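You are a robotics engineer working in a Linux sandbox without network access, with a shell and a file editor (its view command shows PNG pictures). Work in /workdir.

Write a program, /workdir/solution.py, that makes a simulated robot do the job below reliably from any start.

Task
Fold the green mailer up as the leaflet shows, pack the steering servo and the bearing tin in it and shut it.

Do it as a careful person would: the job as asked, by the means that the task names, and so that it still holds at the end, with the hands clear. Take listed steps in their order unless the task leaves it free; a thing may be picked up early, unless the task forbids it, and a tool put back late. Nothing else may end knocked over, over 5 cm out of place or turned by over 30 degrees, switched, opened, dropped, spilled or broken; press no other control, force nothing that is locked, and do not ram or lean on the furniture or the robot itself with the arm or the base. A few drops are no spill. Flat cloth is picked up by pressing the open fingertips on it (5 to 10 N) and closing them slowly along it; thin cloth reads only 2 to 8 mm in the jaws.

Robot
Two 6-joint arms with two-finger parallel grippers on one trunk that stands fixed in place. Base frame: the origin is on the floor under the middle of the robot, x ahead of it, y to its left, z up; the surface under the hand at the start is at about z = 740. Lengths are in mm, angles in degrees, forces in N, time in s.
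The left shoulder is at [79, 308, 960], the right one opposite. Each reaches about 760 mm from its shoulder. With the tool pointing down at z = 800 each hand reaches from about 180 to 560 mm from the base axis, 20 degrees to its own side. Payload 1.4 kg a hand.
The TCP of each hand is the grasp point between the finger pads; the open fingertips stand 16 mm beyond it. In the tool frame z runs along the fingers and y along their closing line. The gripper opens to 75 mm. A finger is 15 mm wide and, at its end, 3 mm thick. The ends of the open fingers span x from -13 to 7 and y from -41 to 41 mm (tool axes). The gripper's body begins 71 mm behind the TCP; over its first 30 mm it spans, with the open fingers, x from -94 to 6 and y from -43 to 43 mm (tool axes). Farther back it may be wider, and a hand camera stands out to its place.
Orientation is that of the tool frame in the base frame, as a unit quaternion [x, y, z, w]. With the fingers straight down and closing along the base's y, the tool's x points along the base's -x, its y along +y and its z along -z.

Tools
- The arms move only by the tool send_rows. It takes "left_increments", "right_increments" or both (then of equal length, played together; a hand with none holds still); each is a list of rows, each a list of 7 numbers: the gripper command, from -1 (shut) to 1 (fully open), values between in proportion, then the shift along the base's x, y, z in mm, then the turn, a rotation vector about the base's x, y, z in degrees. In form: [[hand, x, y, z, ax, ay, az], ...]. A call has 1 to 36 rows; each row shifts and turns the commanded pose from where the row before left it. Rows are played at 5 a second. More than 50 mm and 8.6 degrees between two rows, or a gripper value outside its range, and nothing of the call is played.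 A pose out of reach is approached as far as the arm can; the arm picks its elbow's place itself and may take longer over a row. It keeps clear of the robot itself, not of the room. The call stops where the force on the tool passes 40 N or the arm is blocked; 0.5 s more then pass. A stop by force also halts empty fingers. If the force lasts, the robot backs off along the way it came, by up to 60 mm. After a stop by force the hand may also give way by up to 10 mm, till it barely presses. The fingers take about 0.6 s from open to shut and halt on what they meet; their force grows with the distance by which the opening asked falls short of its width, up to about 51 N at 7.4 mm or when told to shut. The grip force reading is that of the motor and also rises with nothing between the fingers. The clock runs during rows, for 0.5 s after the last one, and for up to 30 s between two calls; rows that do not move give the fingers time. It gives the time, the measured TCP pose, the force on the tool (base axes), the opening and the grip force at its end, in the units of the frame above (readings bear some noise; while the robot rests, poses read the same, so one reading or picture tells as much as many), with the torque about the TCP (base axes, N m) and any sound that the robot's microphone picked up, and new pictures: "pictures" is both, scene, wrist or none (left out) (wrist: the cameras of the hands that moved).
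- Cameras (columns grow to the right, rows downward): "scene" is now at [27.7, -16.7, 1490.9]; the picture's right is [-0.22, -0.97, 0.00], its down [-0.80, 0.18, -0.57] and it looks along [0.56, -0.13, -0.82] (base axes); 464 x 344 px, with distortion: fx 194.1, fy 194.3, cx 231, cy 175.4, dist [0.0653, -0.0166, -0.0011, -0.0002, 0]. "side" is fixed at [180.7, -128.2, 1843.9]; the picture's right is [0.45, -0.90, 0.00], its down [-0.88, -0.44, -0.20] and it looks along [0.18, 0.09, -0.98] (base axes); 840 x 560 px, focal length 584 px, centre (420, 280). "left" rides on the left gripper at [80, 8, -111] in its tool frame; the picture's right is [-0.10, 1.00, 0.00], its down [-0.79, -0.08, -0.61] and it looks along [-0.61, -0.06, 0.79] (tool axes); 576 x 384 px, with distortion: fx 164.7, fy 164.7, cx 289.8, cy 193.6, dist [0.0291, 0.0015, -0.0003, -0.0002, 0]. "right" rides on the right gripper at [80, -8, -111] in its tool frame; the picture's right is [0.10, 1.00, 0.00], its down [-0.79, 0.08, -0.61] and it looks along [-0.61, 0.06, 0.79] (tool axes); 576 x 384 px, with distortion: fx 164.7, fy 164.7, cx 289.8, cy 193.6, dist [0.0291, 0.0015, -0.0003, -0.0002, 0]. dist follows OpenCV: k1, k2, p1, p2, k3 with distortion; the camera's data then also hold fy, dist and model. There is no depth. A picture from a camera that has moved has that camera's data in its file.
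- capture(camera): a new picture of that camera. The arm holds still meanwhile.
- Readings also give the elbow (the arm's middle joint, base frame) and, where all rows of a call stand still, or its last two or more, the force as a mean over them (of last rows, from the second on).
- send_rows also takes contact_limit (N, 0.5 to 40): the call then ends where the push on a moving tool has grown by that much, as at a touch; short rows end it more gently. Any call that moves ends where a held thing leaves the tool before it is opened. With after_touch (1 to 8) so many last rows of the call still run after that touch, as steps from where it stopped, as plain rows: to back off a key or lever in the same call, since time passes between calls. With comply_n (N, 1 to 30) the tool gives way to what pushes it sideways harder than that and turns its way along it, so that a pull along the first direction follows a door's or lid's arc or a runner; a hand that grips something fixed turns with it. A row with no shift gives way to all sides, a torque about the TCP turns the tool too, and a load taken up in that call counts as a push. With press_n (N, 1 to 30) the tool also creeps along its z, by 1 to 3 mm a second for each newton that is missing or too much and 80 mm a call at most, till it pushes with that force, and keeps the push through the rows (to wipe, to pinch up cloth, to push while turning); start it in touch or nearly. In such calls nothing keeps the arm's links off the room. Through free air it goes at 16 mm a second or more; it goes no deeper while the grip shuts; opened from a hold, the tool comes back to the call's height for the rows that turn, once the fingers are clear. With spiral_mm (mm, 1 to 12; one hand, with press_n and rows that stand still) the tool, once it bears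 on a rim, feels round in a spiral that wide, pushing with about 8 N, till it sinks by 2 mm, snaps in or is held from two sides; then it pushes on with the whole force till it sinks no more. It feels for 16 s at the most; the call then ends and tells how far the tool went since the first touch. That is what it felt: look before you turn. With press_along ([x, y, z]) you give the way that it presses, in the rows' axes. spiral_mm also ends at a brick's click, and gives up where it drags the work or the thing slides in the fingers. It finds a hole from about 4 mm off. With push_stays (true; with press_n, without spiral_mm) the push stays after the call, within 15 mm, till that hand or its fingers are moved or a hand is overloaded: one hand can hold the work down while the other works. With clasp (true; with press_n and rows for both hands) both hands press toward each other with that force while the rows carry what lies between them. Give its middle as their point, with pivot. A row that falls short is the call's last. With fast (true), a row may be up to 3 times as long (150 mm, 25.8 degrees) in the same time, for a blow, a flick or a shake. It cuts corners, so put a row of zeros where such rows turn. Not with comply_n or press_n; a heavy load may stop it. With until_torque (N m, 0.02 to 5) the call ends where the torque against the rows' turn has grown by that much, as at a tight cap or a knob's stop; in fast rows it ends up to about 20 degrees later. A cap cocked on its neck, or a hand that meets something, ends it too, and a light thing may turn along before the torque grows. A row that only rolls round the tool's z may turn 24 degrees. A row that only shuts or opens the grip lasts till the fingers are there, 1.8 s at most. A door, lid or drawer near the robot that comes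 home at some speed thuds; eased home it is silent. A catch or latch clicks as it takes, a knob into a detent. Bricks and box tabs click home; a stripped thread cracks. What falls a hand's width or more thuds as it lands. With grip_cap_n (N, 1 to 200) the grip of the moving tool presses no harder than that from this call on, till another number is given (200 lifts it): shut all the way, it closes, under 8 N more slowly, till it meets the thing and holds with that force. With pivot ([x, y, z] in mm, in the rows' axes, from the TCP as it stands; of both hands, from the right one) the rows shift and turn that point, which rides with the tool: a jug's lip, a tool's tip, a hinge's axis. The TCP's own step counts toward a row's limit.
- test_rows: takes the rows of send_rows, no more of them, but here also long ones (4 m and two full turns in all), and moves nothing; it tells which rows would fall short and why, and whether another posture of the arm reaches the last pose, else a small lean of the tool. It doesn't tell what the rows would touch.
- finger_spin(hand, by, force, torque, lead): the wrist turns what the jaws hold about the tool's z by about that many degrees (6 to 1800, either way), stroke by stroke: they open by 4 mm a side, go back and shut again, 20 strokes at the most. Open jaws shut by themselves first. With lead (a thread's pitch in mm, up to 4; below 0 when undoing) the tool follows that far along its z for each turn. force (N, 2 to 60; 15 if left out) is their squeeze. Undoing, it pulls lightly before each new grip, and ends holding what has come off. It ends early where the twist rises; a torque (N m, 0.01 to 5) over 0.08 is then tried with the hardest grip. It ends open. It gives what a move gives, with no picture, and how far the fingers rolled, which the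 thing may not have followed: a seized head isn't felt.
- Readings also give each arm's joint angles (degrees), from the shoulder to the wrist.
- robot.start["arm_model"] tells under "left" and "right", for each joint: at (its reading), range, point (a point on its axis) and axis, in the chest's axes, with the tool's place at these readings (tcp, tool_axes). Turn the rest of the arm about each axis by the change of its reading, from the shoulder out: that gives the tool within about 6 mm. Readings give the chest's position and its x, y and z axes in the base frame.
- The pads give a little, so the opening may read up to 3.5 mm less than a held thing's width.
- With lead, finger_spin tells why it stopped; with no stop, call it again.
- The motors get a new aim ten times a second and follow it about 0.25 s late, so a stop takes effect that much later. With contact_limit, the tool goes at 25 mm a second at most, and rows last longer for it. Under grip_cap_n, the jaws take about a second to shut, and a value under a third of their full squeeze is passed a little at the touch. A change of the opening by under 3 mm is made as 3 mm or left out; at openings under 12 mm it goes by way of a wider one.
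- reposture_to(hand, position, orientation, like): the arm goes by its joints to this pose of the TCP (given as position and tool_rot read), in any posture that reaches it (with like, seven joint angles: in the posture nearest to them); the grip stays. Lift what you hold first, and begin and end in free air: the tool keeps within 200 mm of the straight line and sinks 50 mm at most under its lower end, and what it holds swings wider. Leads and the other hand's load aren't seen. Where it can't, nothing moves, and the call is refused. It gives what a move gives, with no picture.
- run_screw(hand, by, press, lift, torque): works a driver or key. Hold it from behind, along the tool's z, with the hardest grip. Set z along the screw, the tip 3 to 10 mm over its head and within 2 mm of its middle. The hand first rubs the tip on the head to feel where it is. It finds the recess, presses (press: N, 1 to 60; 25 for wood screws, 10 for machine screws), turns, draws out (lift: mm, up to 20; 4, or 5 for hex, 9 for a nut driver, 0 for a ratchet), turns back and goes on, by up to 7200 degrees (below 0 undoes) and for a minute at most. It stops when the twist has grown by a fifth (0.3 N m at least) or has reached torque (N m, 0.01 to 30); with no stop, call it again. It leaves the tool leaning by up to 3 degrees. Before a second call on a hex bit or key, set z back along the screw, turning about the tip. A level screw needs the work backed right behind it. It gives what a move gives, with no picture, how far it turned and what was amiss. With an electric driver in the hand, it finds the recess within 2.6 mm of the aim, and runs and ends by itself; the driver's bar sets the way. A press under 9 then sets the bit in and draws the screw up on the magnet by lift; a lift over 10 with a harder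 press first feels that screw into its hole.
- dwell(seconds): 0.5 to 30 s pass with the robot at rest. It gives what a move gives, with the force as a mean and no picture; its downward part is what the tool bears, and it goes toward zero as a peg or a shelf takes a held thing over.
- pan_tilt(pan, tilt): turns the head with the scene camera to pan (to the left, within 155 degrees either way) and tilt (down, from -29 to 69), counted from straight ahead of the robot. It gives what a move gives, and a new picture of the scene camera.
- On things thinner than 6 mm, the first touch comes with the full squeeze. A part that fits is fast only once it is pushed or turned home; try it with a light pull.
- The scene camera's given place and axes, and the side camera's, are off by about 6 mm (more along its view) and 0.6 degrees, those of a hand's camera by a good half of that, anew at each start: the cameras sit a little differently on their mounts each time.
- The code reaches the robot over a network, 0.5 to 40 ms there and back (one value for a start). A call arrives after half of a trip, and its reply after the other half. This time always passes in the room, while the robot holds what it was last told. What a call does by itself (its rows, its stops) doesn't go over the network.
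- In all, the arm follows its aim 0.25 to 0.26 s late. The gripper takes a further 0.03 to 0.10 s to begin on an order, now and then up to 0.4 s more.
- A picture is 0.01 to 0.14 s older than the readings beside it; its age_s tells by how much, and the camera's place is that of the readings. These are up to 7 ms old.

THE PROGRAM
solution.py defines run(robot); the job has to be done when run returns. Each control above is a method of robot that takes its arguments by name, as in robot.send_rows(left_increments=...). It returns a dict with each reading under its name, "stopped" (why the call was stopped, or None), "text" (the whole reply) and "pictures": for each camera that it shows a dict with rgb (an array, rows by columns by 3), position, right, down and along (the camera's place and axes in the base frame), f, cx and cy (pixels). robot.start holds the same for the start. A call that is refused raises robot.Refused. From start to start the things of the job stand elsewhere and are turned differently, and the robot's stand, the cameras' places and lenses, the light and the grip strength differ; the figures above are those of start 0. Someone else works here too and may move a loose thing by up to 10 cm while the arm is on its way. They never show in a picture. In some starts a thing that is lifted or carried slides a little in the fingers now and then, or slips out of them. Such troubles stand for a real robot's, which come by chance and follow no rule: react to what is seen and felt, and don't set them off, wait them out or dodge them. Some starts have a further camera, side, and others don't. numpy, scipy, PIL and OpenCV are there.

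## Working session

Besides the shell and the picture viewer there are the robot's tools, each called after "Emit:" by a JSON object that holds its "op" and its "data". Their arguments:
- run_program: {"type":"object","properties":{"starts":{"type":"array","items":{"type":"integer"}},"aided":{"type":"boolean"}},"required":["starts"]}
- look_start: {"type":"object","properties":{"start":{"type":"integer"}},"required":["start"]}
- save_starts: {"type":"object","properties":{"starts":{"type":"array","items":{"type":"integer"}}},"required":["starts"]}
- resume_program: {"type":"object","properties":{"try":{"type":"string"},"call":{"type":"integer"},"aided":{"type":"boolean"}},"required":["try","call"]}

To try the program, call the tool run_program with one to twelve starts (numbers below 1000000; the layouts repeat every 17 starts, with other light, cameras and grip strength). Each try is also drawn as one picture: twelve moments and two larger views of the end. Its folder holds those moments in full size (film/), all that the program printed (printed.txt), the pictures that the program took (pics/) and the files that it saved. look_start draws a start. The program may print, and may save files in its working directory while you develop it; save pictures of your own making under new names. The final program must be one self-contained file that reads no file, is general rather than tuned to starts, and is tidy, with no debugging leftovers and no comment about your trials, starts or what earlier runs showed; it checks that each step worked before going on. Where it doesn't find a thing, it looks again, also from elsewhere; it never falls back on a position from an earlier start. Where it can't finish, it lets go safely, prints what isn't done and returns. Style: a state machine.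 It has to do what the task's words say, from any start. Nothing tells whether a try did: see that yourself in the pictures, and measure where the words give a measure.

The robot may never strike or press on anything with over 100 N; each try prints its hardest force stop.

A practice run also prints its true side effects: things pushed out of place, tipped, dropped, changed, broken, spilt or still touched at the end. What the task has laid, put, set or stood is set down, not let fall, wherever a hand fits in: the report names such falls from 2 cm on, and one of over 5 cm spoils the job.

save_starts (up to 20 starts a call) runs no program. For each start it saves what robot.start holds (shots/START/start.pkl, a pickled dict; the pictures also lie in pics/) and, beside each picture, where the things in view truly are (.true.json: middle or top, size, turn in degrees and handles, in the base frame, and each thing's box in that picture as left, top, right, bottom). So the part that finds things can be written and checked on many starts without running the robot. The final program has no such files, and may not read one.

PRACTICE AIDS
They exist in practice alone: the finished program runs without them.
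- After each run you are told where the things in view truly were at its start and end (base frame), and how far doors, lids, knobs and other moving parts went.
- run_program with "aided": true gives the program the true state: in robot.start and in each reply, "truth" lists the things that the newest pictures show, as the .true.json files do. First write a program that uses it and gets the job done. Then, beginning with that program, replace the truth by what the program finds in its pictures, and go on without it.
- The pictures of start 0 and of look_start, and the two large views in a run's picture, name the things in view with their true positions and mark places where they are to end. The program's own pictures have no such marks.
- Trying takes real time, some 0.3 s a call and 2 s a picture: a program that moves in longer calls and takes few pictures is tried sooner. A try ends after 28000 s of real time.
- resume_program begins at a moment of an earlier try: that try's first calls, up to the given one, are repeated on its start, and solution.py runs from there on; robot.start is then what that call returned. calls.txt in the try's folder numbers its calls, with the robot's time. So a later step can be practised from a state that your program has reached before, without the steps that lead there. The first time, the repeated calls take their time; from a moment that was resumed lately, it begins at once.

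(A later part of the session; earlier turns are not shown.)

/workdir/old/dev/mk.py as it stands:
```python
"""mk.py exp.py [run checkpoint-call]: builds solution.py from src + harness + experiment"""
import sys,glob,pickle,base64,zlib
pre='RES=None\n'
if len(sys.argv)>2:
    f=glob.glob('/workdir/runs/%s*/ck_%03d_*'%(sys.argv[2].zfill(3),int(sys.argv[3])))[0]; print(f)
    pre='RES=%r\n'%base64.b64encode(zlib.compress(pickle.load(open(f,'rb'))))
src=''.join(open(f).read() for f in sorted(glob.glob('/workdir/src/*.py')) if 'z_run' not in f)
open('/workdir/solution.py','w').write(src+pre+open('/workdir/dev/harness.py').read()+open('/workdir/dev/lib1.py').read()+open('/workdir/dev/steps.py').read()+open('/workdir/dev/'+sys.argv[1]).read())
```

```bash
cd /workdir; cat src/g_flat.py src/h_fold.py src/k_job.py
```

```text
# ------------------------------------------------------------------ steps: getting ready

GAZES = [(0, 62), (0, 50), (20, 58), (-20, 58)]  # the head's pan and tilt
# Where a hand looks at the blank from: ahead of, outward of and above its middle, and its posture.
LOOKOUTS = [(-40, 60, 150, 0, 0, 30), (-20, -30, 80, 17, 6, 70), (-60, 120, 80, 39, 6, 90),
            (0, 130, 90, 42, 0, 0), (-70, 100, 100, -17, 6, -20), (-70, 0, 80, 6, 39, 30),
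            (10, 40, 120, -11, 17, 110), (20, 120, 150, 27, 31, 120), (-30, 70, 70, 11, 11, 50)]


class Layout(Bench):
    """Learning how the arms truly stand, and putting the mailer where it is worked on."""

    def learn(self):
        """Fits the arms' errors and the scene camera to views of the flat blank."""
        self.park(*self.hands)
        blank, sightings = self.seek_blank(), []
        for hand in self.hands:
            hand.errors = ERRORS_EXPECTED.copy()
        for hand in self.hands:
            self.sight_blank(hand, blank, sightings)
        scene = self.rig.survey()
        later = track(search_place(blank, [scene]), [scene])
        if norm(later.origin - blank.origin) + 2 * abs(later.yaw - blank.yaw) > 4:
            raise Trouble("the mailer has moved")
        mailer, miss = calibrate(self.hands, sightings, blank)
        if miss > 3 or place_camera(mailer, scene, (10, 6, 4, 3, 3), 9, 0.7) is None:
            raise Trouble("the views of the mailer don't agree")
        self.rig.scene_camera = scene.position, scene.axes, decoys_in(scene, mailer)
        for thing in self.things:
            thing.spot(scene, vec(450, 0), 600, 4)
        self.mailer, self.table = mailer, Table(scene, mailer, self.things)

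    def seek_blank(self):
        """Turns the head till the scene camera shows the flat blank. Gives its place."""
        for pan, tilt in GAZES:
            self.rig.aim_head(pan, tilt)
            scene = self.rig.survey()
            blank, match = find_blank(scene)
            if match > 0.6:
                return track(blank, [scene])
        raise Trouble("the flat mailer isn't in sight")

    def sight_blank(self, hand, blank, sightings):
        """Adds views of the blank from a hand's lookouts to the sightings."""
        estimate, count = calibrate(self.hands, sightings, blank)[0] if sightings else blank, 0
        for ahead, out, up, *lean in LOOKOUTS:
            spot = vec(np.clip(blank.origin[0], 330, 450) + ahead, blank.origin[1] + hand.side * out, TABLE + up)
            way = Way(spot, posture(hand.side, *lean), 75)
            if not hand.reaches([way], 10):
                continue
            self.go(hand, way, Way(rows=2), pace=45)
            view = self.rig.look(hand)
            view.position = blank.to_world(estimate.to_own(view.position))
            view.axes = blank.axes @ estimate.axes.T @ view.axes
            covariance = place_camera(blank, view, (28, 20, 14, 10, 6, 4, 3, 3), 15, 4)
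            if covariance is not None:
                sightings.append((hand, hand.angles, view, covariance))
                count += 1
                if count == 2:
                    estimate, _ = calibrate(self.hands, sightings, blank)
        self.park(hand)
        if count < 5:
            raise Trouble(f"the {hand.hand} camera had too few good views of the mailer")

    def work_place(self, yaw, ahead, depth=170):
        """The mailer before the robot at that yaw, with room to turn there and depth free behind its middle."""
        m = self.mailer
        on_the_way = [m.moved(0, 0, by) for by in np.linspace(0, wrap(yaw - m.yaw), 10)]
        swept = np.vstack([outline for pose in on_the_way for outline in pose.outlines()]) - m.origin
        depth = max(depth, (swept[:, 0] - LEAFLET_SLOPE * swept[:, 2]).max() + 20)
        return Mailer([min(max(ahead, self.table.near + 65), self.table.far - depth), 0, m.origin[2]], yaw, m.angles)

    def sideways(self):
        """Where the blank is to lie for its first creases."""
        m = self.mailer
        return self.work_place(m.yaw + wrap((0 if m.axes[1, 1] > 0 else 180) - m.yaw), 355)

    def slide(self):
        """Drags the flat blank under a fingertip."""
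        m = self.mailer
        hand, way = self.left if m.origin[1] > 0 else self.right, self.sideways().origin - m.origin
        stroke = 1.4 * way + 10 * unit(way)  # the fingertip slips as it drags
        spot = m.origin + vec(np.clip(330 - m.origin[0] - min(stroke[0], 0), -30, 40), 0, CARD)
        self.press(hand, spot, posture(hand.side, 20, 15, 70), 9)
        self.go(hand, Way(push=9 * (0.55 * unit(way) - EZ), rows=2), Way(spot + stroke), Way(rows=1), pace=10)
        self.mailer = m.moved(*way[:2], 0)
        self.lift_off(hand, 60)

    def spin(self):
        """Pins the flat blank in its middle and draws it round by the edge of a side flap or of a wing.

        The fingertip always trails toward its own shoulder, since it jams on the table when it leads."""
        m, goal = self.mailer, self.sideways()
        by = goal.yaw - m.yaw
        hand = self.left if by > 0 else self.right
        pin, edge, outward, bearing = self.other(hand), vec(-170 * hand.side, 50, 0), EY, 0
        wing = vec(129 * hand.side, 176, 0)
        if hand is self.lid_side() and norm((m.to_world(wing) - hand.points[0])[:2]) < 600:
            edge, outward = wing, hand.side * EX
        elif hand is self.lid_side():
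            by, bearing = hand.side * max(abs(by) - 55, 20), 45

        def way(angle, gap=0):
            turned = m.moved(0, 0, angle)
            spot, normal = turned.to_world(edge), turned.axes @ outward
            reach = (spot - hand.points[0]) * vec(1, 1, 0)
            slope = np.interp(norm(reach), [330, 480, 640], [0.1, 0.27, 0.78])
            tool = frame(slope * unit(reach) - EZ, turn(EZ, -hand.side * bearing) @ -reach)
            tip = spot + normal * (stand_off(tool, normal) + gap) + stand_off(tool, EZ) * EZ
            return Way(tip, tool, push=-5 * EZ - 4 * normal * (gap == 0), rows=1)

        self.press(pin, m.origin + CARD * EZ, posture(pin.side, 35, 15, 90), 5)
        first = way(0, 12)
        self.approach(hand, first.tip + 70 * EZ, first.tool, 0)
        self.descend(hand, first.tip + 6 * EZ, first.tool, 20)
        self.go(hand, Way(first.tip, push=-EZ, rows=6), Way(rows=2), Way(push=first.push, rows=4),
                way(0)._replace(rows=4))
        self.go(hand, *map(way, np.linspace(0, by, int(abs(by) / 3) + 3)), Way(rows=2))
        self.mailer = m.moved(0, 0, by)
        self.go(hand, Way(way(by, 10).tip + 10 * EZ, push=RELAXED, rows=3))
        self.stand_by(hand)
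        self.lift_off(pin, 60)

    def shift(self, goal):
        """Moves the mailer by its upright front wall."""
        m = self.mailer
        by, way = wrap(goal.yaw - m.yaw), goal.origin - m.origin
        hand = self.lid_side() if abs(m.axes[1, 1]) > 0.4 else self.left if m.origin[1] > -20 else self.right
        tool = self.over_front(hand, 12)
        grip = m.to_own(self.grip_front(hand, 22 * hand.side, 18, tool, opening=30, cap=25))
        shares = np.linspace(0, 1, int(max(abs(by) / 4, norm(way) / 12)) + 3)
        poses = [m.moved(*share * way[:2], share * by) for share in shares]
        self.go(hand, *[Way(pose.to_world(grip), pose.axes @ m.axes.T @ tool, rows=1) for pose in poses], Way(rows=2))
        self.rig.settle([hand], 3)
        self.mailer = poses[-1]
        self.release_front(hand)

    def over_front(self, hand, slope):
        """Tool axes that straddle the front wall, the fingers sloping away from the shoulder."""
        along = toward(self.mailer.axes[:, 0], self.mailer.origin - hand.points[0])
        return frame(along * np.tan(np.radians(slope)) - EZ, -along)


# ------------------------------------------------------------------ steps: folding
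# A crease holds stiffly till it cracks, and then springs back by about two fifths. So each one is
# cracked first, then folded far beyond its angle and held there for a while.

class Folding(Layout):
    """The front and back walls, the ears and the rolled side walls."""

    def crack_front(self):
        """Pinches the front wall between its edge and the base, and rocks the hand to bend it up."""
        m, hand = self.mailer, self.lid_side()
        x, axis, inward = -35 * np.sign(m.axes[0, 0]), -m.axes[:, 0], m.axes[:, 1]

        def pinch(angle, gap=0):
            heel = m.to_world([x, np.interp(angle, [12, 25], [-49, -52]), 2.5])
            edge = m.copy(front=angle).point("front", x, -113 - gap)
            tool = frame(toward(np.cross(axis, edge - heel), -EZ), x * m.axes[:, 0])
            return (heel + edge) / 2, tool, (heel - edge) / 2

        def rocked(angle):
            tip, tool, to_heel = pinch(angle)
            lift = np.interp(angle, [0, 17, 25, 35], [0, 6, 5, 2.5])
            on_heel = load(-(np.interp(angle, [26, 38], [22, 14]) + lift) * EZ, to_heel)
            on_edge = load(lift * turn(axis, angle) @ EZ + 5 * inward, -to_heel)
            return Way(tip, tool, push=on_heel + on_edge, rows=1)

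        tip, tool, to_heel = pinch(0, 6)
        self.approach(hand, tip + 70 * EZ, tool, 70)
        self.confirm(hand)
        self.descend(hand, tip + 8 * EZ, tool, 20)
        self.go(hand, Way(tip, rows=2), Way(push=load(-7 * EZ, 0.3 * to_heel)), Way(rows=1))
        tip, tool, to_heel = pinch(0)
        bearing_down = load(-22 * EZ, 0.8 * to_heel) + load(5 * inward)
        self.go(hand, Way(tip, tool, 58, rows=4), Way(rows=2), Way(push=bearing_down, rows=4), grip_cap_n=5)
        self.go(hand, Way(opening=45, rows=1), Way(rows=3), *map(rocked, range(2, 39, 4)), grip_cap_n=15)
        self.go(hand, Way(opening=72, push=RELAXED, rows=4), Way(hand.aimed()[0] + 60 * EZ), grip_cap_n=FULL_GRIP)
        m.angles["front"] = 10

    def fold_front(self):
        """Holds the base down, gets under the cracked front wall and pushes it up and over."""
        m, holder = self.mailer, self.lid_side()
        hand, x = self.other(holder), 40 * np.sign(m.axes[0, 0])
        tool = self.lean(hand, 40, 0, 0)

        def way(angle, effort=1):
            return self.behind("front", angle, "front", x, -100, tool, effort)

        self.press(holder, m.to_world([0, 40, CARD]), self.lean(holder, 35, 10, 30), 15)
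        self.approach(hand, m.to_world([x, -151, 90]), tool, 0)
        self.descend(hand, m.to_world([x, -125, 6]), tool, 40)
        self.go(hand, Way(m.to_world([x, -98, 4]), rows=4), Way(rows=1))
        self.go(hand, *map(way, np.linspace(15, 148, 30)), Way(rows=2))
        self.rig.wait(20)
        m.angles["front"] = 85
        self.go(hand, *[way(a, 0) for a in range(140, 59, -8)], Way(m.to_world([x, -110, 90])))
        self.lift_off(holder, 80)

    def crack_back(self):
        """Holds the back wall down and tips the base up by the front wall."""
        m, holder = self.mailer, self.lid_side()
        hand = self.other(holder)
        tool = self.over_front(hand, 0)
        self.press(holder, m.to_world([0, 88, CARD]), self.lean(holder, 48, 9, -8), 18)
        grip = self.grip_front(hand, -24 * np.sign(m.axes[0, 0]), 26, tool, check=False)
        way = self.tipping("back", grip, tool, 0.42)
        self.go(hand, *[way(a, np.interp(a, [0, 16, 28], [0, 3.5, 1.2])) for a in np.arange(2, 41, 2.5)], Way(rows=2))
        self.rig.wait(5)
        self.go(hand, *[way(a, 0) for a in np.linspace(36, 20, 5)], Way(opening=30, rows=3))
        tip, tool = hand.aimed()
        self.rig.move({hand: [hand.eased(tip + 45 * EZ - 15 * m.axes[:, 1], tool)],
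                       holder: [Way(push=RELAXED, rows=4), Way(m.to_world([0, 110, 70]))]})
        return ("raise_back",)

    def raise_back(self):
        """Holds the base down, which lifts the cracked lid, and raises the lid from under its far end."""
        m, hand = self.mailer, self.lid_side()
        holder, far = self.other(hand), np.sign(m.axes[0, 0])

        def way(angle, effort=1):
            tool = self.lean(hand, np.interp(angle, [25, 70], [50, 55]), 10, 0)
            return self.behind("back", angle, "tuck", 10 * far, 232, tool, effort)

        self.press(holder, m.to_world([15 * far, 15, CARD]), self.lean(holder, 15, 5, 0), 15, check=False)
        m.tipped, m.angles["back"] = False, max(m.angles["back"], 10)
        self.observe(hand)
        m = self.mailer
        if m.angles["back"] < 4:
            raise Trouble("the lid still lies flat")
        self.approach(hand, m.to_world([-15 * far, 295, 70]), way(0).tool, 0)
        self.go(hand, Way(m.to_world([-15 * far, 290, 10])), Way(rows=1))
        self.rig.settle([hand])
        self.go(hand, Way(m.to_world([-15 * far, 285, 5])), Way(m.to_world([10 * far, 238, 5]), rows=5), Way(rows=1))
        self.go(hand, *map(way, range(9, 88, 3)), Way(rows=2))
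        self.rig.wait(15)
        m.angles["back"] = 46
        self.go(hand, *[way(a, 0) for a in range(82, 36, -5)], Way(m.to_world([-15 * far, 270, 110])))
        self.lift_off(holder, 100)

    def set_upright(self):
        """Presses the base of a tipped box back onto the table."""
        m, hand = self.mailer, self.other(self.lid_side())
        self.press(hand, m.to_world([0, 15, CARD]), self.lean(hand, 15, 5, 0), 10)
        m.tipped = False
        self.lift_off(hand, 100)

    def fold_back(self):
        """Holds a side flap down and pushes the back wall up and over by the lid."""
        m, hand, holder = self.mailer, self.left, self.right

        def way(angle, effort=1, gap=0):
            ahead, bearing = np.interp(angle, [40, 90], [8.6, -5.2]), np.interp(angle, [40, 80, 140], [-15, -8, -42])
            x, tool = np.interp(angle, [65, 100], [-100, -50]), self.lean(hand, 60, ahead, bearing)
            pushing = self.behind("back", angle, "lid", x, 172, tool, effort, gap)
            down = -m.copy(back=angle).placements()["back"][0][:, 1]
            return pushing._replace(push=pushing.push + 0.5 * norm(pushing.push) * down)

        start, out = min(m.angles["back"], 65), self.outward(hand)
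        self.press(holder, m.to_world([113, -29, CARD]), self.lean(holder, 52, 3, -2), 21)
        first = way(start - 10, 0, 4)
        self.approach(hand, first.tip + 70 * out + 15 * EZ, first.tool, 0)
        self.go(hand, Way(first.tip, rows=5), *map(way, np.arange(start - 6, 151, 4)), Way(rows=2))
        self.rig.wait(20)
        m.angles["back"] = 85
        self.go(hand, *[way(a, 0) for a in range(144, 69, -6)], Way(way(72).tip + 90 * out + 10 * EZ))
        self.lift_off(holder, 50)

    def fold_ears(self, hand, walls):
        """Holds the base down and pushes the ears of these walls in, on a hand's side."""
        m, holder, s, out = self.mailer, self.other(hand), -hand.side, 45 * self.outward(hand)

        def way(wall, angle, effort=1, gap=0):
            name = wall + "_ear" + hand.mark
            y, leans = (72, [-20, 5, 17]) if wall == "back" else (-72, [22, 0, -12])
            tool = self.lean(hand, np.interp(angle, [30, 90], [28, 36]), np.interp(angle, [20, 90, 135], leans), -78)
            return self.behind(name, angle, name, 125 * s, y, tool, effort, gap)

        self.press(holder, m.to_world([-20 * s, 10, CARD]), self.lean(holder, 35, 12, 88), 15)
        for wall in walls:
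            first = way(wall, 0, 0, 9)
            if wall == walls[0]:
                self.approach(hand, first.tip + 1.3 * out + 50 * EZ, first.tool, 0)
            self.descend(hand, first.tip + out, first.tool, 10)
            self.go(hand, Way(first.tip, rows=4), Way(rows=1), *[way(wall, a) for a in range(0, 139, 6)], Way(rows=2))
            self.rig.wait(12)
            m.angles[wall + "_ear" + hand.mark] = 84
            self.go(hand, *[way(wall, a, 0) for a in range(130, 59, -10)], Way(way(wall, 60).tip + 1.3 * out + 10 * EZ))
        self.lift_off(holder, 8)

    def make_side(self, hand):
        """Raises a side wall, rolls it over the ears and clicks its tabs into the base."""
        holder, outer = self.other(hand), "outer" + hand.mark
        tool, cracked = self.lean(holder, 30, 6, 90), self.mailer.angles[outer] > 9
        if not cracked:
            self.press(hand, self.mailer.to_world([-128 * hand.side, -10, CARD]), self.lean(hand, 50, 36, -27), 12)
        grip = self.grip_front(holder, 47 * hand.side, 20, tool, upright=True, check=cracked)
        if not cracked:
            self.crack_side(hand, self.tipping(outer, grip, tool, 0.8))
        self.go(holder, Way(push=-8 * EZ), Way(rows=1))
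        self.observe(hand)
        if self.mailer.angles[outer] < 6:
            raise Trouble(f"the {hand.hand} side flap still lies flat")
        if self.mailer.angles["back"] < 82:
            self.right_back(hand)
        self.roll_side(hand)
        self.click_side(hand)
        self.release_front(holder)

    def crack_side(self, hand, way):
        """Tips the box by its front wall while the hand holds its side flap down."""
        m, tipper, s = self.mailer, self.other(hand), -hand.side
        self.go(tipper, *[way(a, np.interp(a, [0, 16, 28], [0, 3, 2])) for a in np.arange(2, 48, 2.5)], Way(rows=2))
        self.rig.wait(6)
        self.go(tipper, *[way(a, 0) for a in np.linspace(43, 24, 5)])
        self.go(hand, Way(push=RELAXED, rows=4), Way(m.to_world([130 * s, -14, 28]), rows=3), Way(rows=1),
                Way(m.to_world([165 * s, -30, 60]), rows=3), Way(m.to_world([220 * s, -10, 110])))
        self.go(tipper, *[way(a, 0) for a in np.linspace(20, 0, 6)])
        m.angles["outer" + hand.mark] = 14

    def right_back(self, hand):
        """Pushes the back wall upright by a wing, so that the side wall can roll over its ear."""
        m, out, tool = self.mailer, self.outward(hand), self.lean(hand, 55, -5, -10)

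        def way(angle, effort, gap=0):
            return self.behind("back", angle, "wing" + hand.mark, -103 * hand.side, 168, tool, effort, gap)

        first = way(min(m.angles["back"], 76) - 6, 0, 3)
        self.approach(hand, first.tip + 60 * out, tool, 0)
        self.go(hand, Way(first.tip, rows=4), *[way(a, 0.3) for a in range(72, 93, 4)], Way(rows=2))
        m.angles["back"] = 86
        self.go(hand, *[way(a, 0) for a in range(88, 75, -4)], Way(way(76, 0).tip + 90 * out))

    def roll_side(self, hand):
        """One finger carries the flap's end up, over and down; the other comes down outside the wall."""
        m, s, out = self.mailer, -hand.side, self.outward(hand)
        outer, top, inner = [name + hand.mark for name in ("outer", "top", "inner")]

        def way(a):
            """The three creases fold one after the other, by a degrees in all."""
            rolled = m.copy(**{outer: min(a, 91), top: np.clip(a - 91, 0, 90), inner: max(a - 181, 0)})
            tool = self.lean(hand, np.interp(a, [30, 90, 165, 200, 240], [50, 42, 35, 15, 0]),
                             np.interp(a, [25, 70], [8, 30]), np.interp(a, [90, 200], [-10, 0]))
            normal, across = rolled.normal(inner), toward(tool[:, 1], out)
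            pad = rolled.point(inner, 197 * s, -8) - normal * pad_reach(tool, across, normal)
            pad[2] = max(pad[2] - np.interp(a, [215, 240, 255], [0, 4, 0]), TABLE + 6 + stand_off(tool, EZ))
            room = (92.2 + np.interp(a, [180, 215, 245, 270], [14, 8, 6, 0]) - s * m.to_own(pad)[0]) / (across @ out)
            opening = np.interp(a, [45, 95], [0, 72]) if a < 150 else np.clip(room, 0, 72)
            force = np.interp(a, [10, 90, 112, 125, 180], [0.3, 1, 3.5, 1.8, 2.5]) * normal
            if a > 181:
                force = np.interp(a, [180, 200, 215, 240], [2.5, 4, 2.5, 0]) * normal * EZ
            return Way(pad + across * opening / 2, tool, opening, force, rows=1)

        start = min(m.angles[outer], 60)
        first = way(start - 7)
        self.approach(hand, first.tip + 50 * out + 70 * EZ, first.tool, first.opening)
        self.go(hand, Way(first.tip + 45 * out + 4 * EZ), Way(first.tip + 38 * out, rows=2))
        self.go(hand, Way(first.tip, rows=5), Way(rows=1))
        for stretch in ((start - 3, 90, 22), (95, 165, 15), (169, 200, 9), (206, 245, 8)):
            self.go(hand, *map(way, np.linspace(*stretch)), Way(rows=2))
        m.angles.update({name + hand.mark: angle for name, angle in LOCKED.items()}, front=89, back=89)

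    def click_side(self, hand):
        """Squeezes the double wall, then slides down it with an ever lighter grip till its tabs click."""
        m, tool = self.mailer, self.lean(hand, 0, 30, 0)

        def astride(width, height, opening, push=0, rows=2):
            return Way(m.to_world([-hand.side * (92.2 - width / 2), -8, height]), tool, opening, -push * EZ, rows)

        self.rig.heard = ""
        self.go(hand, astride(28, 22, 28), astride(20, 22, 20), astride(10, 22, 0), Way(rows=5), grip_cap_n=FULL_GRIP)
        for grip in (8, 9, 12, 6, 15):
            self.go(hand, astride(10, 22, 0, 10), astride(10, 12, 0, min(2 * grip, 20), rows=6), Way(rows=2),
                    grip_cap_n=grip)
            if self.rig.heard.count("click") >= 2:
                break
            self.go(hand, astride(10, 16, 0), Way(opening=15, rows=1), Way(rows=4), astride(12, 24, 15))
            self.go(hand, astride(10, 22, 0), Way(rows=6))
        if "click" in self.rig.heard:
            self.locked.add(hand)
        self.go(hand, astride(10, 22, 0), astride(10, 24, 35), Way(rows=2))
        clear = hand.aimed()[0] + 62 * EZ - 15 * m.axes[:, 1]
        aside = clear + 110 * self.outward(hand) + 18 * EZ
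        self.go(hand, Way(clear), Way(aside, self.lean(hand, 15, 15, 0)), grip_cap_n=FULL_GRIP)


# ------------------------------------------------------------------ the state machine

class Job(Packing):
    """A state is the name of a method with its arguments.

        learn -> inspect -> a step -> inspect -> ... -> done
        any state, on trouble -> recover -> inspect
        any state, once its tries are used up -> give_up

    The state inspect checks in new pictures what the last step has done, and picks the next one by that."""

    USUAL_TRIES = 4
    TRIES = dict(slide=10, spin=5, crack_front=8, shift=10, seek=8, clear=6, pack=6, inspect=150, recover=25)

    def __init__(self, robot):
        super().__init__(robot)
        self.state, self.tries = ("learn",), Counter()
        self.troubles = (Trouble, robot.Refused, ValueError)  # the last from a fit or a path that has no solution

    def run(self):
        while self.state[0] not in ("done", "give_up"):
            self.state = self.step(*self.state)
        self.finish()

    def step(self, name, *arguments):
        """Runs a state and gives the next one."""
        key = (name, *[a for a in arguments if isinstance(a, (Hand, Thing))])
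        self.tries[key] += 1
        if self.tries[key] > self.TRIES.get(name, self.USUAL_TRIES):
            return "give_up", name
        try:
            return getattr(self, name)(*arguments) or ("inspect",)
        except self.troubles as trouble:
            print(f"{name}: {trouble}")
            return ("recover",)

    def let_go(self):
        """Sets down what is held, opens the jaws and gets the hands clear."""
        if self.held:
            self.put_back()
        openings = {hand: min(hand.width + 14, 75) if hand.width > 1 else 0 for hand in self.hands}
        self.rig.move({hand: [Way(push=RELAXED), Way(opening=opening, rows=3)] for hand, opening in openings.items()},
                      grip_cap_n=FULL_GRIP)
        self.park(*self.hands)

    def finish(self):
        """Gets the hands clear and tells how far the job has got."""
        for _ in range(self.USUAL_TRIES):
            try:
                self.let_go()
                break
            except self.troubles as trouble:
                print(f"letting go: {trouble}")
        if self.state[0] == "done":
            print("The mailer is folded, packed and shut.")
            return
        undone = ["folding the box"] * (len(self.locked) < 2)
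        undone += [f"packing the {thing.name}" for thing in self.things if thing not in self.packed]
        print(f"Gave up at the step {self.state[1]}. Not done: {', '.join(undone + ['shutting the lid'])}.")

    def recover(self):
        """Lets go and finds the mailer again from afar."""
        self.upset = True
        self.let_go()
        if self.table is None:
            return ("learn",)
        self.mailer = search_place(self.mailer, [self.rig.survey()])
        return ("inspect",)

    def inspect(self):
        """Looks at the mailer with all three cameras and gives the first step that is still to do."""
        self.note_packed(self.observe(*self.hands))
        if self.mailer.tipped:
            return ("raise_back",) if abs(self.mailer.axes[1, 1]) > 0.8 else ("set_upright",)
        return self.next_flat() or self.next_wall() or self.next_lid() or ("done",)

    def off(self, goal, distance, angle):
        """Whether the mailer lies farther than that from where it is wanted."""
        return norm(goal.origin - self.mailer.origin) > distance or abs(wrap(goal.yaw - self.mailer.yaw)) > angle

    def short_of(self, crease, good, enough, *key):
        """Whether a crease needs more folding: below good at first, below enough after two tries."""
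        return self.mailer.angles[crease] < (good if self.tries[key] < 2 else enough)

    def next_flat(self):
        """The steps for which the mailer lies sideways."""
        angles = self.mailer.angles
        if angles["back"] > 22:
            return None
        for thing in self.things:
            if thing.place is None:
                return "seek", thing
            if abs(thing.place[1]) < ASIDE - 30:
                return "clear", thing
        goal = self.sideways()
        if angles["front"] < 45 and self.off(goal, 20, 180):
            return ("slide",)
        if angles["front"] < 45 and self.off(goal, np.inf, 7):
            return ("spin",)
        if angles["front"] < 6:
            return ("crack_front",)
        if self.short_of("front", 78, 70, "fold_front"):
            return ("fold_front",)
        if angles["back"] > 5:
            return ("raise_back",)
        return ("shift", goal) if self.off(goal, 30, 10) else ("crack_back",)

    def next_wall(self):
        """The steps that make the box, with its lid at the back."""
        angles = self.mailer.angles
        if len(self.locked) == 2:
            return None
        bare = all(angles[name] < 45 for name in CREASES if "ear" in name)
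        if bare and self.short_of("back", 78, 68, "fold_back"):
            goal = self.work_place(-90, 362)
            return ("shift", goal) if self.off(goal, 18, 6) else ("fold_back",)
        goal = self.work_place(-90, 400)
        if self.off(goal, 15, 5):
            return "shift", goal
        open_sides = [hand for hand in (self.right, self.left) if hand not in self.locked]
        for hand in open_sides:
            walls = [wall for wall in ("back", "front")
                     if self.short_of(f"{wall}_ear{hand.mark}", 68, 55, "fold_ears", hand)]
            if walls:
                return "fold_ears", hand, walls
        return "make_side", open_sides[0]

    def next_lid(self):
        """Packing and shutting."""
        angles = self.mailer.angles
        if angles["lid"] > 68:
            return ("press_lid", self.right) if angles["lid"] < 85 else None
        if angles["lid"] > 15:
            return ("open_lid",)
        goal = self.work_place(-90, 400)
        if self.off(goal, 20, 6):
            return "shift", goal
        for hand in (self.right, self.left):
            if self.short_of("wing" + hand.mark, 84, 78, "fold_wing", hand):
                return "fold_wing", hand
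        for thing in self.things:
            if thing not in self.packed:
                return "seek" if thing.place is None else "pack", thing
        return ("crack_tuck",) if angles["tuck"] < 28 else ("shut",)
```

```bash
cd /workdir; cat src/a_base.py src/c_arm.py; cat dev/mk.py; ls dev; ls runs/083_start1001 runs/083_start1001/film; head -c 1500 runs/083_start1001/calls.txt
```

```text
"""Folds the green mailer up as its leaflet shows, packs the steering servo and the bearing tin, and shuts it.

The program keeps a model of the mailer (its place and the angle of each crease) and fits it to the pictures.
The flat blank also serves as the target that shows how the soft arms truly stand. A state machine, Job, looks
at the mailer after every step and goes on with the first thing that is still to do:

    learn         find the blank and the things; calibrate the arms and the scene camera
    clear         put the things where the blank won't sweep over them
    slide, spin   lay the blank sideways before the robot
    crack_front, fold_front, crack_back, raise_back, shift, fold_back
                  stand the front and back walls up, and turn the lid to the back
    fold_ears     fold the four ears in
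    make_side     raise each side wall, roll it over the ears and click it home
    fold_wing     fold the lid's wings
    pack          set each thing down in the box
    crack_tuck, shut
                  bend the tuck flap in and shut the lid
    recover, seek, set_upright, open_lid, press_lid
                  get back on course after trouble

Lengths are in mm, angles in degrees and forces in N.
"""
import re
from collections import Counter
from typing import NamedTuple

import cv2
import numpy as np
from numpy.linalg import norm
from scipy.optimize import least_squares
from scipy.spatial import cKDTree
from scipy.spatial.transform import Rotation

HANDS = ("left", "right")
EX, EY, EZ = np.eye(3)
TABLE = 740.0
FIELD = ((0, 900), (-750, 750))  # the part of the room that is searched, in x and y


def vec(*values):
    return np.array(values, float)


def unit(v):
    return np.asarray(v, float) / norm(v)


def skew(v):
    return np.array([[0, -v[2], v[1]], [v[2], 0, -v[0]], [-v[1], v[0], 0]])


def turn(axis, degrees):
    """The matrix of a turn about an axis."""
    k, a = skew(unit(axis)), np.radians(degrees)
    return np.eye(3) + np.sin(a) * k + (1 - np.cos(a)) * k @ k


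def from_rotvec(degrees):
    return Rotation.from_rotvec(np.radians(degrees)).as_matrix()


def to_rotvec(matrix):
    return np.degrees(Rotation.from_matrix(matrix).as_rotvec())


def wrap(degrees):
    return (degrees + 180) % 360 - 180


def frame(z, x):
    """Tool axes with the fingers along z and the camera's side toward x."""
    z = unit(z)
    x = unit(np.asarray(x, float) - z * np.dot(x, z))
    return np.column_stack([x, np.cross(z, x), z])


def posture(side, inward, ahead, bearing):
    """Tool axes for the left (side 1) or right (side -1) hand.

    The fingers lean inward and ahead from straight down; the camera bears from the robot's side outward."""
    z = unit([np.tan(np.radians(ahead)), -side * np.tan(np.radians(inward)), -1])
    x = turn(EZ, -side * bearing) @ -EX
    return frame(z, x - (x @ z) / (1 - z[2]) * (z - EZ))


# ------------------------------------------------------------------ the arms

JOINTS = [0, 1, 3, 4, 5, 6]  # the readings that belong to joints that move
SOFTNESS = np.degrees(1 / vec(80, 80, 80, 15, 15, 10))  # degrees that a motor gives for each N m
FLEX = vec(0.04, 0.04, 0.04, 0.6, 0.5, 0.6)  # and the joint beyond the motor
DEADBAND = vec(0.33, 1.05, 0.7, 0.7, 0.74, 0.58)  # degrees that a joint trails by friction
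JITTER = vec(0.12, 0.18, 0.22, 0.25, 0.25, 0.5)  # misses too small to mend
BACKLASH = vec(0.2, 0.08, 0.04, 0.07, 0.07, 0.09)
TIP = vec(-1, 0, 16)  # midway between the fingertips, in the tool frame
CAMERA = vec(87, 0, -136)  # the middle of the hand camera's housing, from TIP
WRIST = vec(-43, 0, -256)
STAND = 170  # how far ahead the robot's own stand reaches
SIDE = 500  # how far to its side a hand goes of its own accord; the table may end at a wall
# Balls, from TIP, that cover a finger and the hand's body: x, y, z and radius.
FINGER = np.array([(0, 2, -4, 7), (-6, 3, -16, 13), (-14, 5, -31, 15),
                   (-36, 7, -46, 15), (-5, 7, -50, 14), (-66, 10, -62, 15)])
PALM = np.array([(x, y, -85, 24) for x in (-75, -43, -11) for y in (-27, 27)]
                + [(-43, 0, -130, 35), (35, 0, -142, 18), (*CAMERA, 33)])

# How an arm truly stands: joint offsets, sag of joints 2, 4 and 5, shift and tilt of the
# shoulder, shift and turn of the hand's camera. What is expected, and how far it may be off.
ERRORS_EXPECTED = vec(*[0] * 6, 0.07, 0.35, -0.45, 0, 0, 0, 0, -0.2, *[0] * 6)
ERRORS_SPREAD = vec(1, 1, 1, 4, 3, 4, 0.03, 0.2, 0.2, 20, 4, 4, 0.15, 0.2, 3, 3, 3, 0.3, 0.3, 0.3)


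def turns(axis, degrees):
    """The matrices of many turns about one unit axis."""
    k, a = skew(axis), np.radians(degrees)[:, None, None]
    return np.eye(3) + np.sin(a) * k + (1 - np.cos(a)) * (k @ k)


class Arm:
    """Kinematics of one arm. Joint angles come as rows; poses are those of TIP."""

    def __init__(self, hand, start):
        model, chest = start["arm_model"][hand], vec(*start["chest position"])
        self.hand = hand
        self.at = vec(*model["at"])[JOINTS]
        self.limits = np.array(model["range"])[JOINTS]
        self.points = np.array(model["point"])[JOINTS] + chest
        self.axes = [unit(a) for a in np.array(model["axis"])[JOINTS]]
        self.tool = Rotation.from_matrix(np.transpose(model["tool_axes"])).as_matrix()
        self.tip = model["tcp"] + chest + self.tool @ TIP
        tip, axes = self.read_pose(start)
        camera = View(start["pictures"][hand])
        self.mount = axes.T @ (camera.position - tip), axes.T @ camera.axes
        self.errors = ERRORS_EXPECTED.copy()

    def read_pose(self, reply):
        axes = Rotation.from_quat(reply[self.hand + "_tool_rot"]).as_matrix()
        return reply[self.hand + "_position"] + axes @ TIP, axes

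    def chain(self, q):
        """Tip, tool axes, and each joint's place and axis for an arm without errors."""
        rot, shift = np.tile(np.eye(3), (len(q), 1, 1)), np.zeros((len(q), 3))
        places, axes = [], []
        for point, axis, angle in zip(self.points, self.axes, (q - self.at).T):
            places.append(rot @ point + shift)
            axes.append(rot @ axis)
            rot = rot @ turns(axis, angle)
            shift = places[-1] - rot @ point
        return rot @ self.tip + shift, rot @ self.tool, np.stack(places, 1), np.stack(axes, 1)

    def unchain(self, tips, tools):
        """Joint angles for poses of an arm without errors, and the room left to the joints' ends."""
        q = np.tile(vec(0, 35, 85, 55, 90, 0), (len(tips), 1))
        out = tips - 150 * tools[:, :, 2] - self.points[0]
        q[:, 0] = np.degrees(np.arctan2(out[:, 1], out[:, 0])) * self.axes[0][2]
        for _ in range(60):
            tip, tool, places, axes = self.chain(q)
            miss = np.hstack([tips - tip, 200 * np.radians(to_rotvec(tools @ tool.transpose(0, 2, 1)))])
            if abs(miss).max() < 0.01:
                break
            jac = np.concatenate([np.cross(axes, tip[:, None] - places), 200 * axes], 2)
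            normal = jac @ jac.transpose(0, 2, 1) + 25 * np.eye(6)
            step = np.degrees(np.linalg.solve(normal, jac @ miss[..., None]))[..., 0]
            q += step / np.maximum(1, abs(step).max(1, keepdims=True) / 20)
        q[:, 5] = wrap(q[:, 5])
        room = np.minimum(q - self.limits[:, 0], self.limits[:, 1] - q).min(1)
        return q, np.where(abs(miss).max(1) < 0.5, room, -99)

    def sag(self, q):
        """How far the arm's own weight bends each joint."""
        tip, tool, places, axes = self.chain(q)
        middles = np.concatenate([(places[:, 1:5] + places[:, 2:]) / 2, (tip + tool @ vec(-40, 0, -106))[:, None]], 1)
        weights = vec(1.5, 1, 0.45, 0.4, 0.7)[:, None] * -9.81e-3 * EZ
        bent = np.zeros_like(q)
        for j, give in zip((1, 3, 4), self.errors[6:9]):
            moment = np.cross(middles[:, j - 1:] - places[:, j, None], weights[j - 1:]).sum(1)
            bent[:, j] = give * (moment * axes[:, j]).sum(1)
        return bent

    def shoulder(self):
        tilt = from_rotvec([*self.errors[12:14], 0])
        return tilt, self.errors[9:12] + self.points[0] - tilt @ self.points[0]

    def pose(self, q):
        """Where the hand truly is at these motor angles."""
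        tip, tool, _, _ = self.chain(q + self.errors[:6] + self.sag(q))
        tilt, shift = self.shoulder()
        return tip @ tilt.T + shift, tilt @ tool

    def camera(self, q):
        """Where the hand's camera truly is at these motor angles."""
        tip, tool = self.pose(q)
        return tip + tool @ (self.mount[0] + self.errors[14:17]), tool @ from_rotvec(self.errors[17:]) @ self.mount[1]

    def solve(self, tips, tools):
        """Motor angles that truly put the hand at these poses, and the room left to the joints' ends."""
        tilt, shift = self.shoulder()
        q, room = self.unchain((np.array(tips) - shift) @ tilt, tilt.T @ np.array(tools))
        q = q - self.errors[:6] - self.sag(q)
        return q, np.where(room > -99, np.minimum(q - self.limits[:, 0], self.limits[:, 1] - q).min(1), room)

    def balls(self, q, openings):
        """Middles and radii of balls that cover the hand and the forearm, in all of these postures."""
        (tips, tools), places = self.pose(q), self.chain(q)[2]
        fingers = [(FINGER[:, :3] + openings[:, None, None] / 2 * EY) * vec(1, s, 1) for s in (1, -1)]
        own = np.concatenate([*fingers, np.tile(PALM[:, :3], (len(q), 1, 1))], 1)
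        forearm = np.linspace(places[:, 3], places[:, 2], 6, axis=1)
        middles = np.concatenate([tips[:, None] + own @ tools.transpose(0, 2, 1), places[:, 4:], forearm], 1)
        return middles.reshape(-1, 3), np.tile(np.r_[FINGER[:, 3], FINGER[:, 3], PALM[:, 3], 36, 32, [44] * 6], len(q))

    def torques(self, q, loads):
        """What each joint has to exert, in N m, for the tip to exert these forces and moments."""
        tip, _, places, axes = self.chain(q)
        return (np.concatenate([np.cross(axes, tip[:, None] - places), axes], 2) @ loads[..., None])[..., 0] / 1000


"""mk.py [-r run.start:call ...] [-x 'python code' | -f file] | final : builds solution.py"""
import sys,glob,pickle,base64,re
a=sys.argv[1:]; files=sorted(glob.glob('/workdir/src/*.py'))
if a==['final']: open('/workdir/solution.py','w').write(''.join(open(f).read() for f in files)); sys.exit()
res={}; post=''
for x in a:
    m=re.fullmatch(r'(\d+)\.(\d+):(\d+)',x)
    if m:
        d='/workdir/runs/%03d_start%s'%(int(m[1]),m[2]); f=sorted(glob.glob(d+'/ck_%04d_*'%int(m[3])))[0]
        L=pickle.load(open(d+'/log.pkl','rb')); l=[l['r'] for l in L if l['n']<=int(m[3]) and 'left_position' in l['r']][-1]
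        res[(l['time'],*l['left_position'],*l['right_position'])]=base64.b64encode(pickle.load(open(f,'rb')))
if '-f' in a: post+=open(a[a.index('-f')+1]).read()
if '-x' in a: post+=a[a.index('-x')+1]+'\n'
open('/workdir/solution.py','w').write(''.join(open(f).read() for f in files if 'z_run' not in f)+'RES=%r\n'%res+open('/workdir/dev/harness.py').read()+post)
cam.py
dry.py
ed.py
fit0.py
geo.py
harness.py
kin.py
lg.py
load.py
mk.py
mkmid.py
ob.py
orient.py
plan.py
reg.py
reobs.py
replay.py
same.py
sheet.py
sum.py
sum2.py
runs/083_start1001:
calls.txt
film
film.png
pics
printed.txt
solution.py

runs/083_start1001/film:
00_0s.png
01_69s.png
02_123s.png
03_228s.png
04_422s.png
05_571s.png
06_701s.png
07_822s.png
08_883s.png
09_919s.png
10_944s.png
11_971s.png
1 3.5 s send_rows
2 4.6 s pan_tilt
3 4.6 s capture
4 8.0 s send_rows
5 8.0 s capture
6 10.5 s send_rows
7 10.5 s capture
8 12.5 s send_rows
9 12.5 s capture
10 16.6 s send_rows
11 16.6 s capture
12 19.5 s send_rows
13 19.5 s capture
14 22.4 s send_rows
15 22.4 s capture
16 26.1 s send_rows
17 26.1 s capture
18 28.6 s send_rows
19 28.6 s capture
20 31.8 s send_rows
21 31.9 s capture
22 36.8 s send_rows
23 39.4 s send_rows
24 39.4 s capture
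25 41.9 s send_rows
26 41.9 s capture
27 44.5 s send_rows
28 44.5 s capture
29 48.6 s send_rows
30 48.6 s capture
31 51.5 s send_rows
32 51.5 s capture
33 54.4 s send_rows
34 54.4 s capture
35 58.1 s send_rows
36 58.1 s capture
37 60.6 s send_rows
38 60.6 s capture
39 64.1 s send_rows
40 64.1 s capture
41 68.6 s send_rows
42 68.7 s capture
43 73.9 s send_rows
44 73.9 s capture
45 73.9 s capture
46 74.0 s capture
47 78.1 s send_rows
48 79.2 s send_rows
49 80.0 s send_rows
50 80.9 s send_rows
51 81.8 s send_rows
52 81.9 s capture
53 84.4 s send_rows
54 88.9 s send_rows
55 92.4 s send_rows
56 94.0 s send_rows
57 95.3 s send_rows
58 96.6 s send_rows
59 100.0 s send_rows
60 100.0 s capture
61 100.1 s capture
62 100.1 s capture
63 104.0 s send_rows
64 104.0 s capture
65 105.8 s send_rows
66 106.6 s send_rows
67 108.1 s send_rows
68 110.8 s send_rows
69 113.2 s send_rows
70 116.7 s send_rows
71 116.8 s capture
72 116.8 s capture
73 116.8 s capture
74 121.0 s send_rows
75 121.0 s capture
76 122.8 s send_rows
77 123.5 s send_rows
78 124.4 s send_rows
```

```bash
cd /workdir; cat dev/harness.py; cp solution.py old/final_083.py; python3 dev/mk.py -x "STOP=lambda job: job.tries['recover',]>=5"; cat dev/sum.py | head -50
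```

```text
# ---- dev harness
import pickle,base64,zlib,traceback,sys,io,types
np.set_printoptions(precision=1,suppress=True,linewidth=170)
LOG=[]
def say(*a): LOG.append(' '.join(map(str,a)))
def fmt(v): return '('+','.join('%.0f'%x for x in v)+')'
class Tap:
    def __init__(s,robot):
        s.r=robot; s.start=robot.start; s.Refused=robot.Refused; s.n=0; s.log=[]; s.truth={}; s.gauge=None; s.obs=[]; s.eat(robot.start,'start',{})
    def eat(s,r,name,k):
        for x in r.get('truth') or []: s.truth[x['name']]=dict(x,n=s.n)
        st=[f for f in traceback.extract_stack() if f.name not in('f','eat','go','move','play','take','<listcomp>','run','dev_step','step','<module>') and 'solution' in f.filename]
        s.log.append(dict(n=s.n,name=name,at='>'.join(f.name for f in st[-3:]),r={a:b for a,b in r.items() if a not in('pictures','text','arm_model')},rows=len(k.get('left_increments') or k.get('right_increments') or [])))
    def __getattr__(s,name):
        if name.startswith('__'): raise AttributeError(name)
        def f(**k):
            r=getattr(s.r,name)(**k); s.n+=1; s.eat(r,name,k)
            if r.get('heard'): say('    %d heard'%s.n,r['heard'])
            if r.get('stopped'): say('    %d'%s.n,s.log[-1]['at'],r['stopped'][8:80])
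            return r
        return f
    def true_mailer(s):
        m=s.truth['green mailer']; o=Mailer([*m['centre'][:2],740],m['yaw'])
        for n,t in s.truth.items():
            if 'now' in t:
                w=n[13:].replace('wall top','top').replace(' wall','').replace('lid wing','wing').replace(' flap','').split()
                o.angles['_'.join(w[1:])+w[0][0].upper() if w[0] in('left','right') else w[0]]=t['now']
        return o
class _U(pickle.Unpickler):
    def find_class(s,mod,name): return globals()[name] if mod=='sol' else super().find_class(mod,name)
def ab(c): return c.replace('front_ear','fe').replace('back_ear','be').replace('outer','o').replace('inner','i').replace('wing','w').replace('top','t')
def compare(job,tag=''):
    tap=job.rig.robot; m=job.mailer; last=tap.__dict__.setdefault('last',{})
    if 'green mailer' not in tap.truth: return say('   ',tag,fmt(m.origin),'%.0f'%m.yaw,' '.join('%s=%.0f'%(ab(c),a) for c,a in m.angles.items() if abs(a)>3))
    t=tap.true_mailer()
    if tap.gauge is None: tap.gauge=(m.origin-t.origin,wrap(m.yaw-t.yaw),t.origin); say('    gauge',tap.gauge[0],'%.1f'%tap.gauge[1])
    e=m.origin-tap.gauge[0]-tap.gauge[2]-turn(EZ,tap.gauge[1])@(t.origin-tap.gauge[2]); out=''
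    for c in CREASES:
        if abs(t.angles[c]-last.get(c,0))>2.5 or abs(m.angles[c]-t.angles[c])>(15 if 'ear' in c else 5): out+=' %s=%.0f(%+.0f)'%(ab(c),t.angles[c],m.angles[c]-t.angles[c]); last[c]=t.angles[c]
    tl=tap.truth['green mailer']['tilt']
    say('   ',tag,fmt(m.origin[:2]),'%.0f'%m.yaw,'e'+fmt(e[:2]),'%.1f'%(wrap(m.yaw-t.yaw)-tap.gauge[1]),('TILT%.0f'%tl if tl>1 else '')+out)
def rep(job,tag,*hands):
    tap=job.rig.robot; m=job.mailer; out=''; last=tap.__dict__.setdefault('last',{})
    for h in hands:
        tap.capture(camera=h.hand); tip,tool=h.now()
        out+=' %s%s e%s r%s F%s w%.0f'%(h.mark,fmt(m.to_own(tip)),fmt((tip-h.aimed()[0])@m.axes),fmt(to_rotvec(tool@h.aimed()[1].T)@m.axes),fmt(h.force@m.axes),h.width)
    t=tap.true_mailer()
    for c in CREASES:
        if abs(t.angles[c]-last.get(c,0))>1.5: out+=' %s=%.0f'%(ab(c),t.angles[c]); last[c]=t.angles[c]
    say('     ',tap.n,tag,out,fmt(t.origin[:2]),'%.0f'%t.yaw,'t%.0f'%tap.truth['green mailer']['tilt'])
STOP=lambda job: False
TRACE=()
def install():
    mod=types.ModuleType('sol'); sys.modules['sol']=mod
    for c in (Job,Rig,Hand,Mailer,Way,Thing,Table): c.__module__='sol'; setattr(mod,c.__name__,c)
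    obs,spot,conf,go=Bench.observe,Thing.spot,Bench.confirm,Bench.go
    survey,look=Rig.survey,Rig.look
    def noted(f,cam):
        def g(rig,*a):
            v=f(rig,*a); v.n=rig.robot.n; rig.robot.obs.append(('view',v.n,cam or a[0].hand,v.position,v.axes)); return v
        return g
    Rig.survey,Rig.look=noted(survey,'scene'),noted(look,None)
    global recognise
    rec=recognise
    def recognise(guess,views,*a):
        TAP.obs.append(('observe',TAP.n,len(views),[(g.origin,g.yaw,dict(g.angles)) for g in guess],dict(TAP.truth),TAP.gauge,a)); return rec(guess,views,*a)
    def observe(job,*hands):
        try: return obs(job,*hands)
        finally: compare(job)
    def confirm(job,hand):
        m=job.mailer; job.rig.robot.obs.append(('confirm',job.rig.robot.n+1,(m.origin,m.yaw,dict(m.angles)))); conf(job,hand)
    def spot_(th,view,around,span,*a):
        ok=spot(th,view,around,span,*a); t=TAP.truth.get(th.name)
        TAP.obs.append(('spot',view.n,th.name,around,span,t,TAP.gauge))
        if span!=130 or not ok: say('    spot',view.n,th.name[:5],span,'%.2f'%th.match,fmt(th.place[:2]) if ok else None,('e'+fmt((th.place-t['centre']-(TAP.gauge or [0])[0])[:2])+' %.0f'%((th.yaw-t['yaw']+90)%180-90)*(not th.round)) if ok and t else '')
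        return ok
    def go_(job,hand,*w,**o):
        go(job,hand,*w,**o); f=sys._getframe(1)
        if f.f_code.co_name in TRACE: rep(job,'%s:%d'%(f.f_code.co_name,f.f_lineno-f.f_code.co_firstlineno),hand)
    Bench.observe,Bench.confirm,Thing.spot,Bench.go=observe,confirm,spot_,go_
    command,read=Hand.command,Hand.read
    def command_(h,q,*a):
        out=command(h,q,*a); c=h.unchain(out[-1][0][None],out[-1][1][None])[0][0]
        TAP.obs.append(('cmd',TAP.n+1,h.hand,h.aim.copy(),c,h.heading.copy(),h.push.copy(),sys._getframe(3).f_code.co_name,len(q))); return out
    Hand.command=command_
    def read_(h,r): read(h,r); h.force=vec(*r[h.hand+'_wrist_force'])
    Hand.read=read_
def dev_step(job):
    tap=job.rig.robot; name=job.state[0]; job.rig.robot=None
    pickle.dump(zlib.compress(pickle.dumps((tap.n,tap.truth,tap.gauge,job))),open('ck_%04d_%s.pkl'%(tap.n,name),'wb')) if job.table else None; job.rig.robot=tap
    if name!='inspect': say(tap.n,name,*[getattr(a,'hand',None) or getattr(a,'name',None) or '' for a in job.state[1:]])
    job.state=job.step(*job.state)
    if name=='learn' and job.table: say('    table',job.table.near,job.table.far); compare(job)
def run(robot):
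    global TAP,print
    TAP=tap=Tap(robot); install(); real=print; print=lambda *a:say('  !!',tap.n,*a)
    try:
        if RES:
            tap.n,tap.truth,tap.gauge,job=_U(io.BytesIO(zlib.decompress(base64.b64decode(RES[min(RES,key=lambda k:norm(vec(*k)-vec(robot.start['time'],*robot.start['left_position'],*robot.start['right_position'])))])))).load(); job.rig.robot=tap; tap.log[0]['n']=tap.n; globals().get('patch',id)(job)
            tap.last=dict(tap.true_mailer().angles) if tap.truth else {}
        else: job=Job(tap)
        if 'experiment' in globals(): experiment(job)
        else:
            while job.state[0] not in('done','give_up') and not STOP(job): dev_step(job)
            if job.state[0] not in('done','give_up'): job.state,keep=('finished',)+job.state,job.state; job.state=keep; job.rig.robot=None; pickle.dump(zlib.compress(pickle.dumps((tap.n,tap.truth,tap.gauge,job))),open('ck_%04d_end.pkl'%tap.n,'wb'))
            else: job.finish()
            say(tap.n,'END',job.state[:2] if job.state[0]=='give_up' else job.state[0])
    except Exception: say(traceback.format_exc())
    finally:
        pickle.dump(tap.log,open('log.pkl','wb')); pickle.dump(tap.obs,open('obs.pkl','wb')); open('log.txt','w').write('\n'.join(LOG)+'\n'); real(LOG[-1][-300:])
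"""sum.py run: short logs"""
import sys,glob,re
for d in sorted(glob.glob('/workdir/runs/%03d_*'%int(sys.argv[1])),key=lambda d:int(d.split('start')[1])):
    out=[]; 
    for l in open(d+'/log.txt').read().split('\n'):
        m=re.match(r'(\d+) (\w+) ?(\w*)',l)
        if m: out.append('%s:%s%s'%(m[1],m[2].replace('crack_','c').replace('fold_','f').replace('make_',''),m[3][:1].upper() if m[2]!='END' else l[l.index('END')+3:]))
        elif '!!' in l: 'is folded' in l or out.append('\n   !!'+l[5:].replace('the force on the tool passed its limit at','')[:85]+'\n  ')
        elif 'Traceback' in l or 'Error' in l: out.append('\n'+l)
        elif 'table' in l: out.append('T'+l[10:].replace('.0','').replace(' ','-'))
        elif 'spot' in l:
            w=l.split()
            if float(w[4])<.55: out.append('[%s %s %s]'%(w[2][0],w[3],w[4]))
        elif 'heard' in l:
            if 'click, click' not in l: out.append('['+l.strip()+']')
        else:
            bad=[x for x in re.findall(r'(\w+=-?\d+\(([+-]\d+)\))',l) if abs(int(x[1]))>(14 if x[0][1]=='e' else 7) and x[0][:2] not in('tL','tR','iL','iR')]; e=re.search(r' e\((-?\d+),(-?\d+)\)',l); t=re.search(r'TILT(\d+)',l)
            if bad or (e and max(abs(int(e[1])),abs(int(e[2])))>4) or (t and int(t[1])>4): out.append('['+' '.join([x[0] for x in bad]+[e[0].strip()]*bool(e)+([t[0]] if t else []))+']')
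    t=' '.join(out).split('\n'); o=[]; seen={}
    for x in t:
        k=re.sub(r'-?[\d.]+','',x); seen[k]=seen.get(k,0)+1
        if seen[k]<3: o.append(x)
    print(d.split('_')[1],'\n'.join(o))
```

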